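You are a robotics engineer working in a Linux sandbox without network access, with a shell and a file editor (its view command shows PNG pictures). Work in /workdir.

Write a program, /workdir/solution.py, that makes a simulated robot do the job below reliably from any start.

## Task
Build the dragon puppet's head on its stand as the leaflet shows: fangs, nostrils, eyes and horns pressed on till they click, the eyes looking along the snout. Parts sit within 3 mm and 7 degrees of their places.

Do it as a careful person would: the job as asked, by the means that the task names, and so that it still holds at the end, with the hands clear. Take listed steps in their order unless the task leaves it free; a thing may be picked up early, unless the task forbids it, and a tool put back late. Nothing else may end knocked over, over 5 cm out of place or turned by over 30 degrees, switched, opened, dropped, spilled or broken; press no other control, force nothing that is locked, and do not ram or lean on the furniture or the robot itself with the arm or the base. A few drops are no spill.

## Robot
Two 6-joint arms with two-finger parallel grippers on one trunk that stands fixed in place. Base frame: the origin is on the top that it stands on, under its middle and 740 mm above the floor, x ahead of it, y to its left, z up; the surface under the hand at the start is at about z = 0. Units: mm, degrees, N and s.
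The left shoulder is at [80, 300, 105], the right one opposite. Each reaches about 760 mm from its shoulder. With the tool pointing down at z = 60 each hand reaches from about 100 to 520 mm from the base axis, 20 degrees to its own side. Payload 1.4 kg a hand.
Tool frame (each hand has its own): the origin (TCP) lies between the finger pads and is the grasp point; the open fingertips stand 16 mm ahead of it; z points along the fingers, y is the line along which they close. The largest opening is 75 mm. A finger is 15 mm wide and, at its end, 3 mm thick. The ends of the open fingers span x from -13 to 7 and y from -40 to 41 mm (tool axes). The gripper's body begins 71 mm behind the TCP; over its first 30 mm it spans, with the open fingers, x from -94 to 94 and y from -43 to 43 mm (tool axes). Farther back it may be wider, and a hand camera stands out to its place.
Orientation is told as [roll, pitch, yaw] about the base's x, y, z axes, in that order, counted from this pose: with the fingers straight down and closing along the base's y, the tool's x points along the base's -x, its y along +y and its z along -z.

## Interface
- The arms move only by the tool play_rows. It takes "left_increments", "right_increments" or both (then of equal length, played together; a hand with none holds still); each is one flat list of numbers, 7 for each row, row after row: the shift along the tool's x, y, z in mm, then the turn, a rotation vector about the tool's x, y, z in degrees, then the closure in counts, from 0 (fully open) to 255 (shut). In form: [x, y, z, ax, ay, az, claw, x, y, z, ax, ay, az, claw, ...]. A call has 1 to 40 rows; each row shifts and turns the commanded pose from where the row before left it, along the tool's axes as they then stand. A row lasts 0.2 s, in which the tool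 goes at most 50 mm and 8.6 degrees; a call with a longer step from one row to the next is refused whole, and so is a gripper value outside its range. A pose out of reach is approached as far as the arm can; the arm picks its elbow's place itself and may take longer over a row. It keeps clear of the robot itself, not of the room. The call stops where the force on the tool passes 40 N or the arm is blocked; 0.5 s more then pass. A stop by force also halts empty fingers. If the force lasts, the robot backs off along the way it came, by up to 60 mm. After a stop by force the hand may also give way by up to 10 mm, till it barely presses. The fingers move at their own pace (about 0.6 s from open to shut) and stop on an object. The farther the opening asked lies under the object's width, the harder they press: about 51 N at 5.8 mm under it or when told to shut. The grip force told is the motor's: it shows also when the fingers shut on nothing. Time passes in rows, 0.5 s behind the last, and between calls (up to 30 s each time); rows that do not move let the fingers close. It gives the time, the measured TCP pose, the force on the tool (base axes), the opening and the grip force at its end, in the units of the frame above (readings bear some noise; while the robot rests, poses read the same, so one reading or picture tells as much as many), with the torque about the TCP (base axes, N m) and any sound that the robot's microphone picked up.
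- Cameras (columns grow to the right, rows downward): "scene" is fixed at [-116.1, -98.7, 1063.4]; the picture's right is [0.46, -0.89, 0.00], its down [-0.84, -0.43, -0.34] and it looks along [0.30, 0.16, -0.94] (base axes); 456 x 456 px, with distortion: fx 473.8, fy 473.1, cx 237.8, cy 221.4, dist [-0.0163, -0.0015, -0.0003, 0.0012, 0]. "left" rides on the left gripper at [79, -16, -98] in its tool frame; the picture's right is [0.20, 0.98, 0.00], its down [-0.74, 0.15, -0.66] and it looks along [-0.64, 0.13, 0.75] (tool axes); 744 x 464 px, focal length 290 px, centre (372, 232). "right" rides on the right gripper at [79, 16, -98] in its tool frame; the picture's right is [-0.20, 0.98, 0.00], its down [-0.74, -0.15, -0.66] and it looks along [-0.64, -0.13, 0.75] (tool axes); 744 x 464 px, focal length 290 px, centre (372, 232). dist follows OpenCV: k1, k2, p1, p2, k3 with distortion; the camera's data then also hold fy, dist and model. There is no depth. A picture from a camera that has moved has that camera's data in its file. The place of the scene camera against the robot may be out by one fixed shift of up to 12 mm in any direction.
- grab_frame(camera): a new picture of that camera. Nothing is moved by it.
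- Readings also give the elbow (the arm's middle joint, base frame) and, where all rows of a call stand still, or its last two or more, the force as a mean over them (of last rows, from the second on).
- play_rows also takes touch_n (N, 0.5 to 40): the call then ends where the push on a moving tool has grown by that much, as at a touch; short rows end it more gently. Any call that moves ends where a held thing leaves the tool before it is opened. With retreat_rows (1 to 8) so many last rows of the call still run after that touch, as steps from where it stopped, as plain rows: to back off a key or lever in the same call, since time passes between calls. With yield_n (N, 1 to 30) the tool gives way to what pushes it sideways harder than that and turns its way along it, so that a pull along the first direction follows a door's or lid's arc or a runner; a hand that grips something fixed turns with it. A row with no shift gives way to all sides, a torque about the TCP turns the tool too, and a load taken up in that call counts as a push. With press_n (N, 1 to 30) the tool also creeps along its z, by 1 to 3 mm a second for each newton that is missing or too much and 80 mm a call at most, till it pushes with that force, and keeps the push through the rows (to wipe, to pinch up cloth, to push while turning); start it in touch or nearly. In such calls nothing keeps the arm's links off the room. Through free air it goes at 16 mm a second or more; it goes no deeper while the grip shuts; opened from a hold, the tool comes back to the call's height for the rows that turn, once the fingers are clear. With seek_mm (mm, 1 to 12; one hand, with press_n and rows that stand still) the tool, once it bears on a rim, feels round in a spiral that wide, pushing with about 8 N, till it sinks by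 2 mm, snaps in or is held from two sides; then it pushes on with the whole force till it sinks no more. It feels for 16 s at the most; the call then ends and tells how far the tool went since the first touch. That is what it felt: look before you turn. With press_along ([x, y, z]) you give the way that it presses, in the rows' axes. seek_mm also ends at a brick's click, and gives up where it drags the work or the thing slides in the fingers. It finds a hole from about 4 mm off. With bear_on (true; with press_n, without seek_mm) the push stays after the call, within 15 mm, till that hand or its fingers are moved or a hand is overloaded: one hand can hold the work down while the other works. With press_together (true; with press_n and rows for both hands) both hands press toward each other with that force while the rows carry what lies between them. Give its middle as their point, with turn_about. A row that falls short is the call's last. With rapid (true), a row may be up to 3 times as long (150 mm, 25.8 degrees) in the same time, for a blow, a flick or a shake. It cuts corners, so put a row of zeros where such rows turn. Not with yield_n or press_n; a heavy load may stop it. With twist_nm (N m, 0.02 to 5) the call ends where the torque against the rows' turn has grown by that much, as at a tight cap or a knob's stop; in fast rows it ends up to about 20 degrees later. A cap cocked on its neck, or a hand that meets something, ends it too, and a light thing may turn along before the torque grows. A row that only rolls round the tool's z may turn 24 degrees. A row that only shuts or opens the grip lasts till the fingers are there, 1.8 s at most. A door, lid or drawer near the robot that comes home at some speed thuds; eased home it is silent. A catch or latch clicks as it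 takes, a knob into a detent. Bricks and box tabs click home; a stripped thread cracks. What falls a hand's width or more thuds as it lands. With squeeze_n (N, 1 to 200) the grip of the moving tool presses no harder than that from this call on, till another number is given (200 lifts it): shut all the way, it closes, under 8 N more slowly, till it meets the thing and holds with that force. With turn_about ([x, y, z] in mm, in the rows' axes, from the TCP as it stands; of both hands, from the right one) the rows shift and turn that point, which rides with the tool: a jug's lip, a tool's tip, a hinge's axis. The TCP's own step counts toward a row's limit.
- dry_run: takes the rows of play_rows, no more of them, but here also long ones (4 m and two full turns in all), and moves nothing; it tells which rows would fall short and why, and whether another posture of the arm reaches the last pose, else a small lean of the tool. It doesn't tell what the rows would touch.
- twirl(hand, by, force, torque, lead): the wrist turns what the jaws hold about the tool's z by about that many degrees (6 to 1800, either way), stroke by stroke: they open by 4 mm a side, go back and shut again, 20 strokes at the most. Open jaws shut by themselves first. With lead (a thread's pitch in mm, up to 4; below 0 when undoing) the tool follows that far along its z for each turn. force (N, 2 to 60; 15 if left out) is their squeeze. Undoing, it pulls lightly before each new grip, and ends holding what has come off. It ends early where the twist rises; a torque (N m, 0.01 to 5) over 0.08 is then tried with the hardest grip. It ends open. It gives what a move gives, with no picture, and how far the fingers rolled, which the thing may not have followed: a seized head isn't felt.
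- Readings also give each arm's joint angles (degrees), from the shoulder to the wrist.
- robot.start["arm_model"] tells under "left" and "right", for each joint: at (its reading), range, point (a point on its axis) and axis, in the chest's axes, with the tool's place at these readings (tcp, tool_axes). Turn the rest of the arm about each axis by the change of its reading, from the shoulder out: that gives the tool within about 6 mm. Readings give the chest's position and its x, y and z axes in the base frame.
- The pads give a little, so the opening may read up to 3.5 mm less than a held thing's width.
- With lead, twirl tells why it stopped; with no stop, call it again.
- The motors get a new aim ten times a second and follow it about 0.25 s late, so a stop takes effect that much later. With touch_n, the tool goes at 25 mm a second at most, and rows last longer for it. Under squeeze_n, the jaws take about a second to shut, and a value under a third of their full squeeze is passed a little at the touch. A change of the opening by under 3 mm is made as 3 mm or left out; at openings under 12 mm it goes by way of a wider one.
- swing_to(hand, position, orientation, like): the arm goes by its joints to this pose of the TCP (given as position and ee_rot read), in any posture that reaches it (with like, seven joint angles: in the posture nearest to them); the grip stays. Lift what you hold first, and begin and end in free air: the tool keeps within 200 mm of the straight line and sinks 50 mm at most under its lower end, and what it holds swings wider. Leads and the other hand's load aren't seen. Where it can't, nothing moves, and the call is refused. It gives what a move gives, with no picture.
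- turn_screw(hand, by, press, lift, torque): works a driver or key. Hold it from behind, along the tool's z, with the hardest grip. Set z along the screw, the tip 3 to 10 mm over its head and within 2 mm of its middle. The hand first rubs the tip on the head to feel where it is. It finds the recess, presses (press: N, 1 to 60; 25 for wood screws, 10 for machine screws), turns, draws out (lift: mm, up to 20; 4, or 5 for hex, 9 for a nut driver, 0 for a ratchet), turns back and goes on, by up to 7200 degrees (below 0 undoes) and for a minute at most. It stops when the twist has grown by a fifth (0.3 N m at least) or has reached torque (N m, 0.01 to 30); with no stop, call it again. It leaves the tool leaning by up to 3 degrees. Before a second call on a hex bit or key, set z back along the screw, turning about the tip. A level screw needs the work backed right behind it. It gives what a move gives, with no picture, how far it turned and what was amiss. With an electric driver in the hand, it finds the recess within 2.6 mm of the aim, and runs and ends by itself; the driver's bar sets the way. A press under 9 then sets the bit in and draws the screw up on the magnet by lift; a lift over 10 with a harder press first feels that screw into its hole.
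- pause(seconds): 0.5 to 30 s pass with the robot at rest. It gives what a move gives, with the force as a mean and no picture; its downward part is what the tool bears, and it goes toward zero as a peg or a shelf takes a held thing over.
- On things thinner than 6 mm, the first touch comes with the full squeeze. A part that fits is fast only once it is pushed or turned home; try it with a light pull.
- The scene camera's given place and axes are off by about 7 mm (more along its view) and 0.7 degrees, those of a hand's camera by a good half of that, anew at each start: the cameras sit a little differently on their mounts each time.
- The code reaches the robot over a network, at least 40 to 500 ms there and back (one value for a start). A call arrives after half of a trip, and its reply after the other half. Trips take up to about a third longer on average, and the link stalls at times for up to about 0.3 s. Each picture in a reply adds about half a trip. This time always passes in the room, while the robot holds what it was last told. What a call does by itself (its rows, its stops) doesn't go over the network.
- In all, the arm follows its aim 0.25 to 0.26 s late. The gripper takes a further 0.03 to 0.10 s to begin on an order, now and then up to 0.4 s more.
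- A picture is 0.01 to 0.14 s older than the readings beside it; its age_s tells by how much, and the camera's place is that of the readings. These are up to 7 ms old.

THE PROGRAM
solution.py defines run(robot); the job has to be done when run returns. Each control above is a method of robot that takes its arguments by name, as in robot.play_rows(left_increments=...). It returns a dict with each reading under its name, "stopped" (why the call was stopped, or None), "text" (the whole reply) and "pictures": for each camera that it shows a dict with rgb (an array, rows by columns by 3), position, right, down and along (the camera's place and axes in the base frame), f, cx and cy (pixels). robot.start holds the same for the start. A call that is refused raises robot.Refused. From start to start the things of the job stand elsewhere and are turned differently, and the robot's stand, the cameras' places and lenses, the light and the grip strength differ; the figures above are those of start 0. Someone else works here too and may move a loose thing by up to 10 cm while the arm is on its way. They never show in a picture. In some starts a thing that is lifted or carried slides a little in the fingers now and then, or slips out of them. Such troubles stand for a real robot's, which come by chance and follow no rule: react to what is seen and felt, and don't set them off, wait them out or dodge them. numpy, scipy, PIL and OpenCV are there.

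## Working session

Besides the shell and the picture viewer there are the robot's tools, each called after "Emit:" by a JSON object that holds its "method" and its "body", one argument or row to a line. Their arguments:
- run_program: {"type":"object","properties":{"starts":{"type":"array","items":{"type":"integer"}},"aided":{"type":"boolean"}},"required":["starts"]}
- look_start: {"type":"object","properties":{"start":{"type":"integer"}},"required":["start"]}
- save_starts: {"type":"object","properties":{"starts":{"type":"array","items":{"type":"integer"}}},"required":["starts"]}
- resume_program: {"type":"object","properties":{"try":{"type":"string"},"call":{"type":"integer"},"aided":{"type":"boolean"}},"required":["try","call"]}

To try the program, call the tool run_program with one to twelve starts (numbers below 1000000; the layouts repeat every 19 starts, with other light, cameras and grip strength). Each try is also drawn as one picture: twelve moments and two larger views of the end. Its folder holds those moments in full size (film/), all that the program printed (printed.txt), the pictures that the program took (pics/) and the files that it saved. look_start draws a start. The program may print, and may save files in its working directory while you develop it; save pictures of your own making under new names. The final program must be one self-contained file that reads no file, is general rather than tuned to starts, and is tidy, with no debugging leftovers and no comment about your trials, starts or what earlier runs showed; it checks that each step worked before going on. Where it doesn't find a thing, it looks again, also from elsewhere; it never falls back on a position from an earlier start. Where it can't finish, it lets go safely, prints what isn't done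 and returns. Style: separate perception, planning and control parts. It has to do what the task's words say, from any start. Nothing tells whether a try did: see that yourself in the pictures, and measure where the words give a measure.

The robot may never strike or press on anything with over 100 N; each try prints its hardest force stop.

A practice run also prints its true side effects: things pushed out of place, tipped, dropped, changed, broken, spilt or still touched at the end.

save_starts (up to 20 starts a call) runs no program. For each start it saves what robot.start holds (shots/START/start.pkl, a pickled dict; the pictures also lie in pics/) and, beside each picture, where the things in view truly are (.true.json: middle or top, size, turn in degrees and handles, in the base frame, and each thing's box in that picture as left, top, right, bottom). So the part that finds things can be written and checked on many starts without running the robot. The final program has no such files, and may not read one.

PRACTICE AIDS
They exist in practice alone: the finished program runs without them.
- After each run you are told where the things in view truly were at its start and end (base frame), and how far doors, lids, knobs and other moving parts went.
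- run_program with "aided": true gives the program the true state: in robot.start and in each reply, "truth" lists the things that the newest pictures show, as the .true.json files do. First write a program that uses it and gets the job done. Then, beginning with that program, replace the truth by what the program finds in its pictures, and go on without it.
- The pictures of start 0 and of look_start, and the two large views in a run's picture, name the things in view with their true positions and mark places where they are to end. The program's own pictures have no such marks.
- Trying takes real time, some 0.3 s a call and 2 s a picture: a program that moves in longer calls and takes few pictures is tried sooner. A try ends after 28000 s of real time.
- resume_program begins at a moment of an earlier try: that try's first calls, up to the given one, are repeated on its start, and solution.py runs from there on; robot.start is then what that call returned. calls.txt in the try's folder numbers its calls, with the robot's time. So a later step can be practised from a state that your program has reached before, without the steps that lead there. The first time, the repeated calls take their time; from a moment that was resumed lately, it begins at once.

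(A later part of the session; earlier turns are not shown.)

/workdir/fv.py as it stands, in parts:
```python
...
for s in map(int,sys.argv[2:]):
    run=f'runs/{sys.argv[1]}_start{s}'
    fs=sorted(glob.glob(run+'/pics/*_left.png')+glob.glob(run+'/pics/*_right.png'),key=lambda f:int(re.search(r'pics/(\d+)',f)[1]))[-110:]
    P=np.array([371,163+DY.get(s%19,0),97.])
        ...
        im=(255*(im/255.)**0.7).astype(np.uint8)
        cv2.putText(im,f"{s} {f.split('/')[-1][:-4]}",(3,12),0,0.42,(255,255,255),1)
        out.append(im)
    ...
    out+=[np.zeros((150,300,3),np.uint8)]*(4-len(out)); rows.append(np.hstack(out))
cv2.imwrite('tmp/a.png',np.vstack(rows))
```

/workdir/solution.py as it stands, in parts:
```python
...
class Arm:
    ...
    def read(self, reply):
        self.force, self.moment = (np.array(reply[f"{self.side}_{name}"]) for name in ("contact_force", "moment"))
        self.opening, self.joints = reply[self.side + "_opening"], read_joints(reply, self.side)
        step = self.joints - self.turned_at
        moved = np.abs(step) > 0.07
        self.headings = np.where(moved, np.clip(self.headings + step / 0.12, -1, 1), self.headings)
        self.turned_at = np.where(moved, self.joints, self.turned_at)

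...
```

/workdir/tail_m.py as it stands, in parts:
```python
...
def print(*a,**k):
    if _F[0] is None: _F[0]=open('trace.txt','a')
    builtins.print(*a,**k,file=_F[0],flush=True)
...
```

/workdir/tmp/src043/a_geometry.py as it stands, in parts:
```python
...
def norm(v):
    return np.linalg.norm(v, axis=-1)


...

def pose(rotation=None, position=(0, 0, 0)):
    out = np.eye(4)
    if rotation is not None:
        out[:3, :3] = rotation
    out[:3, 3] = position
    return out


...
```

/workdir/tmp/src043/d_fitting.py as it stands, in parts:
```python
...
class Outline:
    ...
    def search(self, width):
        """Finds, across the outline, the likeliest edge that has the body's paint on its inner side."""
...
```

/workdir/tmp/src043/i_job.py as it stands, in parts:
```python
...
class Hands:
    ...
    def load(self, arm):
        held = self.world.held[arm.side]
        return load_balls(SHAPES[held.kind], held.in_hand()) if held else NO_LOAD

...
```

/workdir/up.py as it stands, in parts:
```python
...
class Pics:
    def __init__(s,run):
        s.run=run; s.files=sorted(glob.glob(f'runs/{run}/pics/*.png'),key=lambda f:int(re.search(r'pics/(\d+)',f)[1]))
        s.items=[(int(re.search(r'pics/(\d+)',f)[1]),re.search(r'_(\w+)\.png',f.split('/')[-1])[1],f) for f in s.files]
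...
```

```bash
cd /workdir && cat > pv.py <<'EOF'
"""pv.py RUN x y z lo [zoom] [n]: crops round a point from a run's pictures numbered lo and up"""
import sys,glob,re,cv2,numpy as np,json
run='runs/'+sys.argv[1]; P=np.array(list(map(float,sys.argv[2:5]))); lo=int(sys.argv[5])
zoom=float(sys.argv[6]) if len(sys.argv)>6 else 2.0
n=int(sys.argv[7]) if len(sys.argv)>7 else 12
out_name=sys.argv[8] if len(sys.argv)>8 else 'tmp/a.png'
num=lambda f:int(re.search(r'pics/(\d+)',f)[1])
fs=[f for f in sorted(glob.glob(run+'/pics/*_left.png')+glob.glob(run+'/pics/*_right.png'),key=num) if num(f)>=lo]
opts=[]
for f in fs:
    j=json.load(open(f[:-4]+'.json'))
    d=P-np.array(j['position']); r=np.linalg.norm(d)
    c=np.array([d@j['right'],d@j['down'],d@j['along']])
    if c[2]<30: continue
    u,v=j['cx']+j['f']*c[0]/c[2],j['cy']+j['f']*c[1]/c[2]
    if not(50<u<694 and 30<v<434): continue
    el=np.degrees(np.arcsin(-d[2]/r))
    opts.append((el+r/10,f,u,v,c[2],j,d/r))
opts.sort(key=lambda o:o[0]); out=[]; dirs=[]
for sc,f,u,v,z,j,d in opts:
    if any(d@e>0.985 for e in dirs): continue
    dirs.append(d)
    im=cv2.imread(f); up=np.array([j['right'][2],j['down'][2]])
    a=np.degrees(np.arctan2(up[0],-up[1]))
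    M=cv2.getRotationMatrix2D((u,v),a,zoom*z/j['f']); M[:,2]+=[150-u,125-v]
    im=cv2.warpAffine(im,M,(300,250),flags=cv2.INTER_CUBIC)
    im=(255*(im/255.)**0.7).astype(np.uint8)
    cv2.putText(im,f.split('/')[-1][:-4],(3,12),0,0.45,(255,255,255),1)
    out.append(im)
    if len(out)==n: break
out+=[np.zeros((250,300,3),np.uint8)]*(-len(out)%4)
cv2.imwrite(out_name,np.vstack([np.hstack(out[i:i+4]) for i in range(0,len(out),4)]))
EOF
python3 pv.py 043_start4025 370 110 125 1380 1.8 12 tmp/a.png; python3 pv.py 043_start4017 370 -158 95 800 2.5 12 tmp/b.png
```

```text
(no output)
```

View /workdir/tmp/a.png

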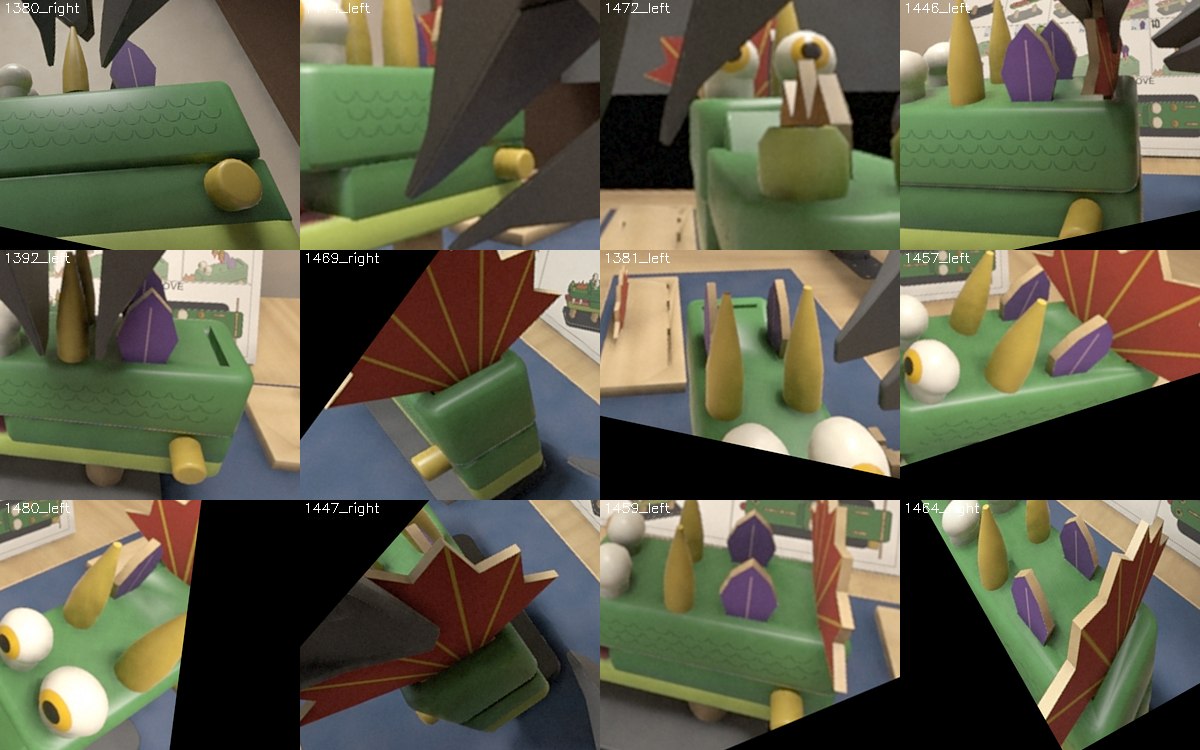

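View /workdir/tmp/b.png

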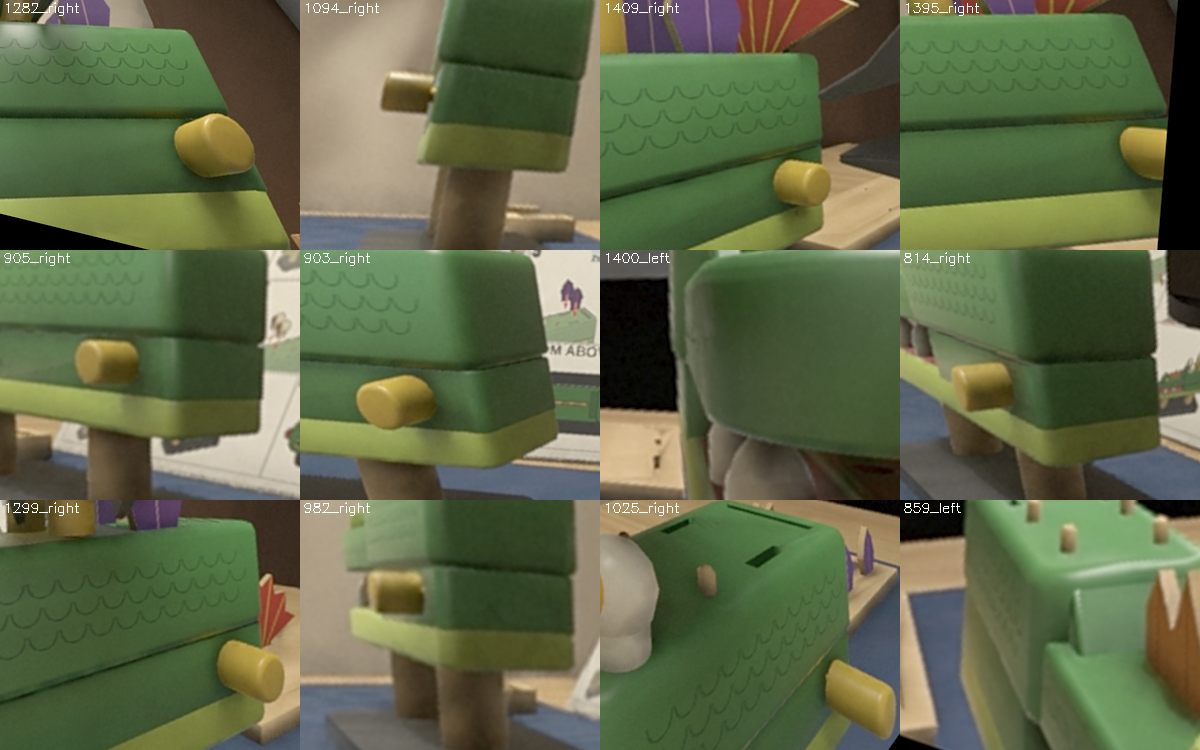

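```bash
cd /workdir && cat > pinv.py <<'EOF'
"""pinv.py BATCH starts...: the hinge pin's knob seen across its axis, in the late pictures"""
import sys,glob,re,cv2,numpy as np,json
DY={2:100,4:100,16:100,1:-100,10:-100,14:-100,8:-150,15:-200,12:-50}
num=lambda f:int(re.search(r'pics/(\d+)',f)[1])
tiles=[]
for s in map(int,sys.argv[2:]):
    run=f'runs/{sys.argv[1]}_start{s}'
    fs=sorted(glob.glob(run+'/pics/*_left.png')+glob.glob(run+'/pics/*_right.png'),key=num)
    last=num(fs[-1]); fs=[f for f in fs if num(f)>0.68*last]
    P=np.array([342,-8+DY.get(s%19,0),92.]); opts=[]
    for f in fs:
        j=json.load(open(f[:-4]+'.json'))
        d=P-np.array(j['position']); r=np.linalg.norm(d)
        c=np.array([d@j['right'],d@j['down'],d@j['along']])
        if c[2]<30: continue
        u,v=j['cx']+j['f']*c[0]/c[2],j['cy']+j['f']*c[1]/c[2]
        if not(30<u<714 and 25<v<439): continue
        if d[0]/r<-0.03 or d[1]<0: continue
        opts.append((abs(d[0]/r-0.05)*300+r/10,f,u,v,c[2],j))
    opts.sort(key=lambda o:o[0]); out=[]
    for sc,f,u,v,z,j in opts[:2]:
        im=cv2.imread(f); up=np.array([j['right'][2],j['down'][2]])
        a=np.degrees(np.arctan2(up[0],-up[1]))
        M=cv2.getRotationMatrix2D((u,v),a,3.2*z/j['f']); M[:,2]+=[100-u,100-v]
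        im=cv2.warpAffine(im,M,(200,200),flags=cv2.INTER_CUBIC)
        im=(255*(im/255.)**0.7).astype(np.uint8)
        cv2.putText(im,f"{s} {f.split('/')[-1][:-4]}",(3,12),0,0.45,(255,255,255),1)
        out.append(im)
    tiles+=out+[np.zeros((200,200,3),np.uint8)]*(2-len(out))
tiles+=[np.zeros((200,200,3),np.uint8)]*(-len(tiles)%6)
cv2.imwrite('tmp/a.png',np.vstack([np.hstack(tiles[i:i+6]) for i in range(0,len(tiles),6)]))
EOF
python3 pinv.py 043 4017 4025 4010 4013 4014 4019 4021 4022 4027 4024 4011
cat > fangv.py <<'EOF'
"""fangv.py BATCH starts...: the last pictures of the open mouth, before the skull goes on"""
import sys,glob,re,cv2,numpy as np,json
DY={2:100,4:100,16:100,1:-100,10:-100,14:-100,8:-150,15:-200,12:-50}
num=lambda f:int(re.search(r'pics/(\d+)',f)[1])
rows=[]
for s in map(int,sys.argv[2:]):
    run=f'runs/{sys.argv[1]}_start{s}'
    fs=sorted(glob.glob(run+'/pics/*_left.png')+glob.glob(run+'/pics/*_right.png'),key=num)
    P=np.array([371,163+DY.get(s%19,0),92.]); good=[]
    for f in fs:
        j=json.load(open(f[:-4]+'.json'))
        d=P-np.array(j['position']); r=np.linalg.norm(d)
        c=np.array([d@j['right'],d@j['down'],d@j['along']])
        if c[2]<30 or r>330: continue
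        u,v=j['cx']+j['f']*c[0]/c[2],j['cy']+j['f']*c[1]/c[2]
        if not(70<u<674 and 50<v<414) or -d[2]/r<0.5: continue
        im=cv2.imread(f); up=np.array([j['right'][2],j['down'][2]])
        a=np.degrees(np.arctan2(up[0],-up[1]))
        M=cv2.getRotationMatrix2D((u,v),a,1.9*c[2]/j['f']); M[:,2]+=[100-u,100-v]
        im=cv2.warpAffine(im,M,(200,200),flags=cv2.INTER_CUBIC)
        b,g,rr=[im[60:140,60:140,i].astype(float) for i in range(3)]
        if ((rr>1.8*g)&(rr>1.5*b)&(rr>30)).mean()<0.25: continue
        im=(255*(im/255.)**0.7).astype(np.uint8)
        cv2.putText(im,f"{s} {f.split('/')[-1][:-4]}",(3,12),0,0.45,(255,255,255),1)
        good.append(im)
    out=good[-6:]; out+=[np.zeros((200,200,3),np.uint8)]*(6-len(out)); rows.append(np.hstack(out))
cv2.imwrite('tmp/b.png',np.vstack(rows))
EOF
python3 fangv.py 043 4022 4025 4027 4024 4011
```

```text
(no output)
```

View /workdir/tmp/a.png

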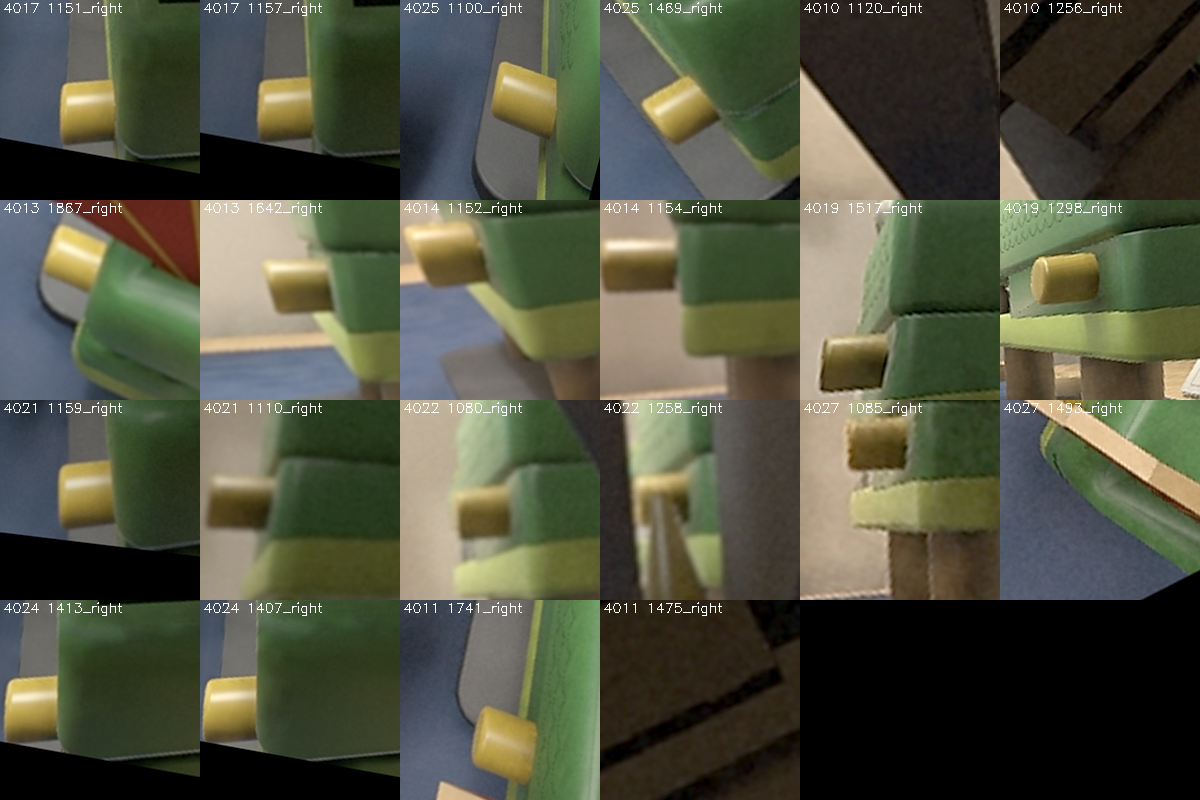

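View /workdir/tmp/b.png

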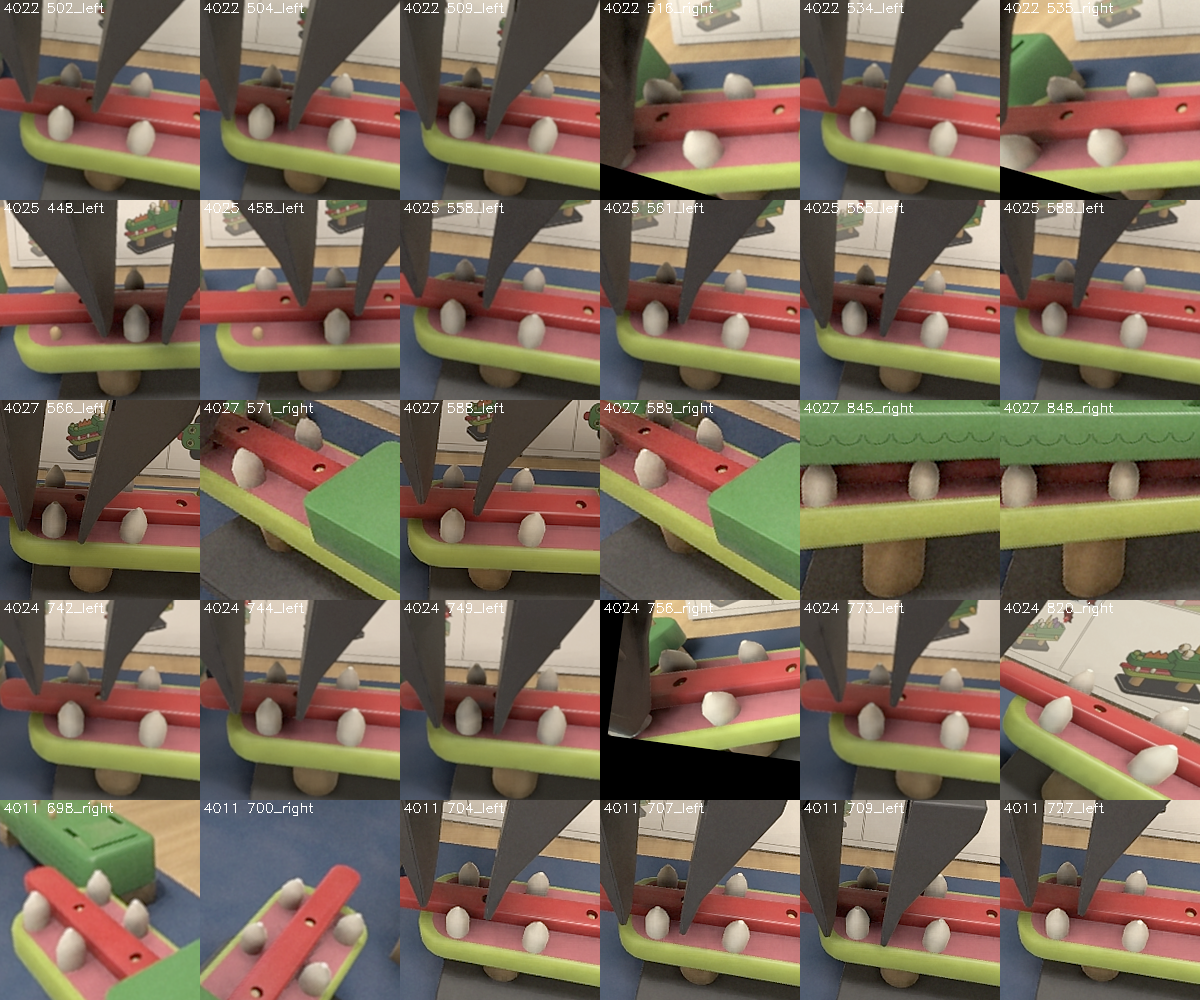

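```bash
cd /workdir && cmp solution.py runs/043_start4011/solution.py && echo "same file as in the last batch" && python3 -c "import ast;ast.parse(open('solution.py').read());print('parses')" && wc -l solution.py && grep -nE '^(import|from) ' solution.py && echo '--- file access / truth / trial talk:' && (grep -nE '\bopen\(|imread|imwrite|pickle|np\.load|np\.save|truth|\btrial|\bstart [0-9]|debug|TODO' solution.py || echo none); echo '--- last lines of each try'; for s in 4009 4010 4013 4014 4017 4019 4021 4022 4025 4027 4024 4011; do echo "$s: $(tail -1 runs/043_start$s/printed.txt)"; done; echo '--- all messages'; cat runs/043_start*/printed.txt | sort | uniq -c | sort -rn
```

```text
same file as in the last batch
parses
3579 solution.py
6:import collections
7:import contextlib
8:import functools
9:import itertools
10:import math
11:import re
13:import cv2
14:import numpy as np
15:from scipy.spatial import ConvexHull, cKDTree
16:from scipy.spatial.transform import Rotation
--- file access / truth / trial talk:
none
--- last lines of each try
4009: Giving up: no nostril is in sight. Not done: nostril, eye, eye, ear, ear, horn, horn, frill.
4010: The head is built.
4013: The head is built.
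4014: The head is built.
4017: The head is built.
4019: The head is built.
4021: The head is built.
4022: The head is built.
4025: The head is built.
4027: The head is built.
4024: The head is built.
4011: The head is built.
--- all messages
     11 Trying anew: the fang is not where it was.
     11 The head is built.
      5 Trying anew: the left arm has met something.
      4 Trying anew: the fang is no longer there.
      3 Trying anew: there is no room for a hand to push.
      3 Trying anew: the right arm has met something.
      2 Trying anew: the right arm is held back.
      2 Trying anew: the right arm does not get there.
      2 Trying anew: the pin does not go in.
      2 Trying anew: the horn is not where it was.
      1 Trying anew: the nostril is not where it was.
      1 Trying anew: the nostril is no longer there.
      1 Trying anew: the left arm was stopped: stopped in row 32 (left hand): the held thing left the tool; the commanded pose is now the measured one.
      1 Trying anew: the left arm was stopped: stopped in row 1 (left hand): the force on the tool passed its limit at 40 N (the readings are from after the stop); the commanded pose is now the measured one.
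      1 Trying anew: the left arm is held back.
      1 Trying anew: the left arm cannot go on.
      1 Trying anew: the jaw is no longer there.
      1 Trying anew: no way to get at the pin.
      1 Giving up: no nostril is in sight. Not done: nostril, eye, eye, ear, ear, horn, horn, frill.
```

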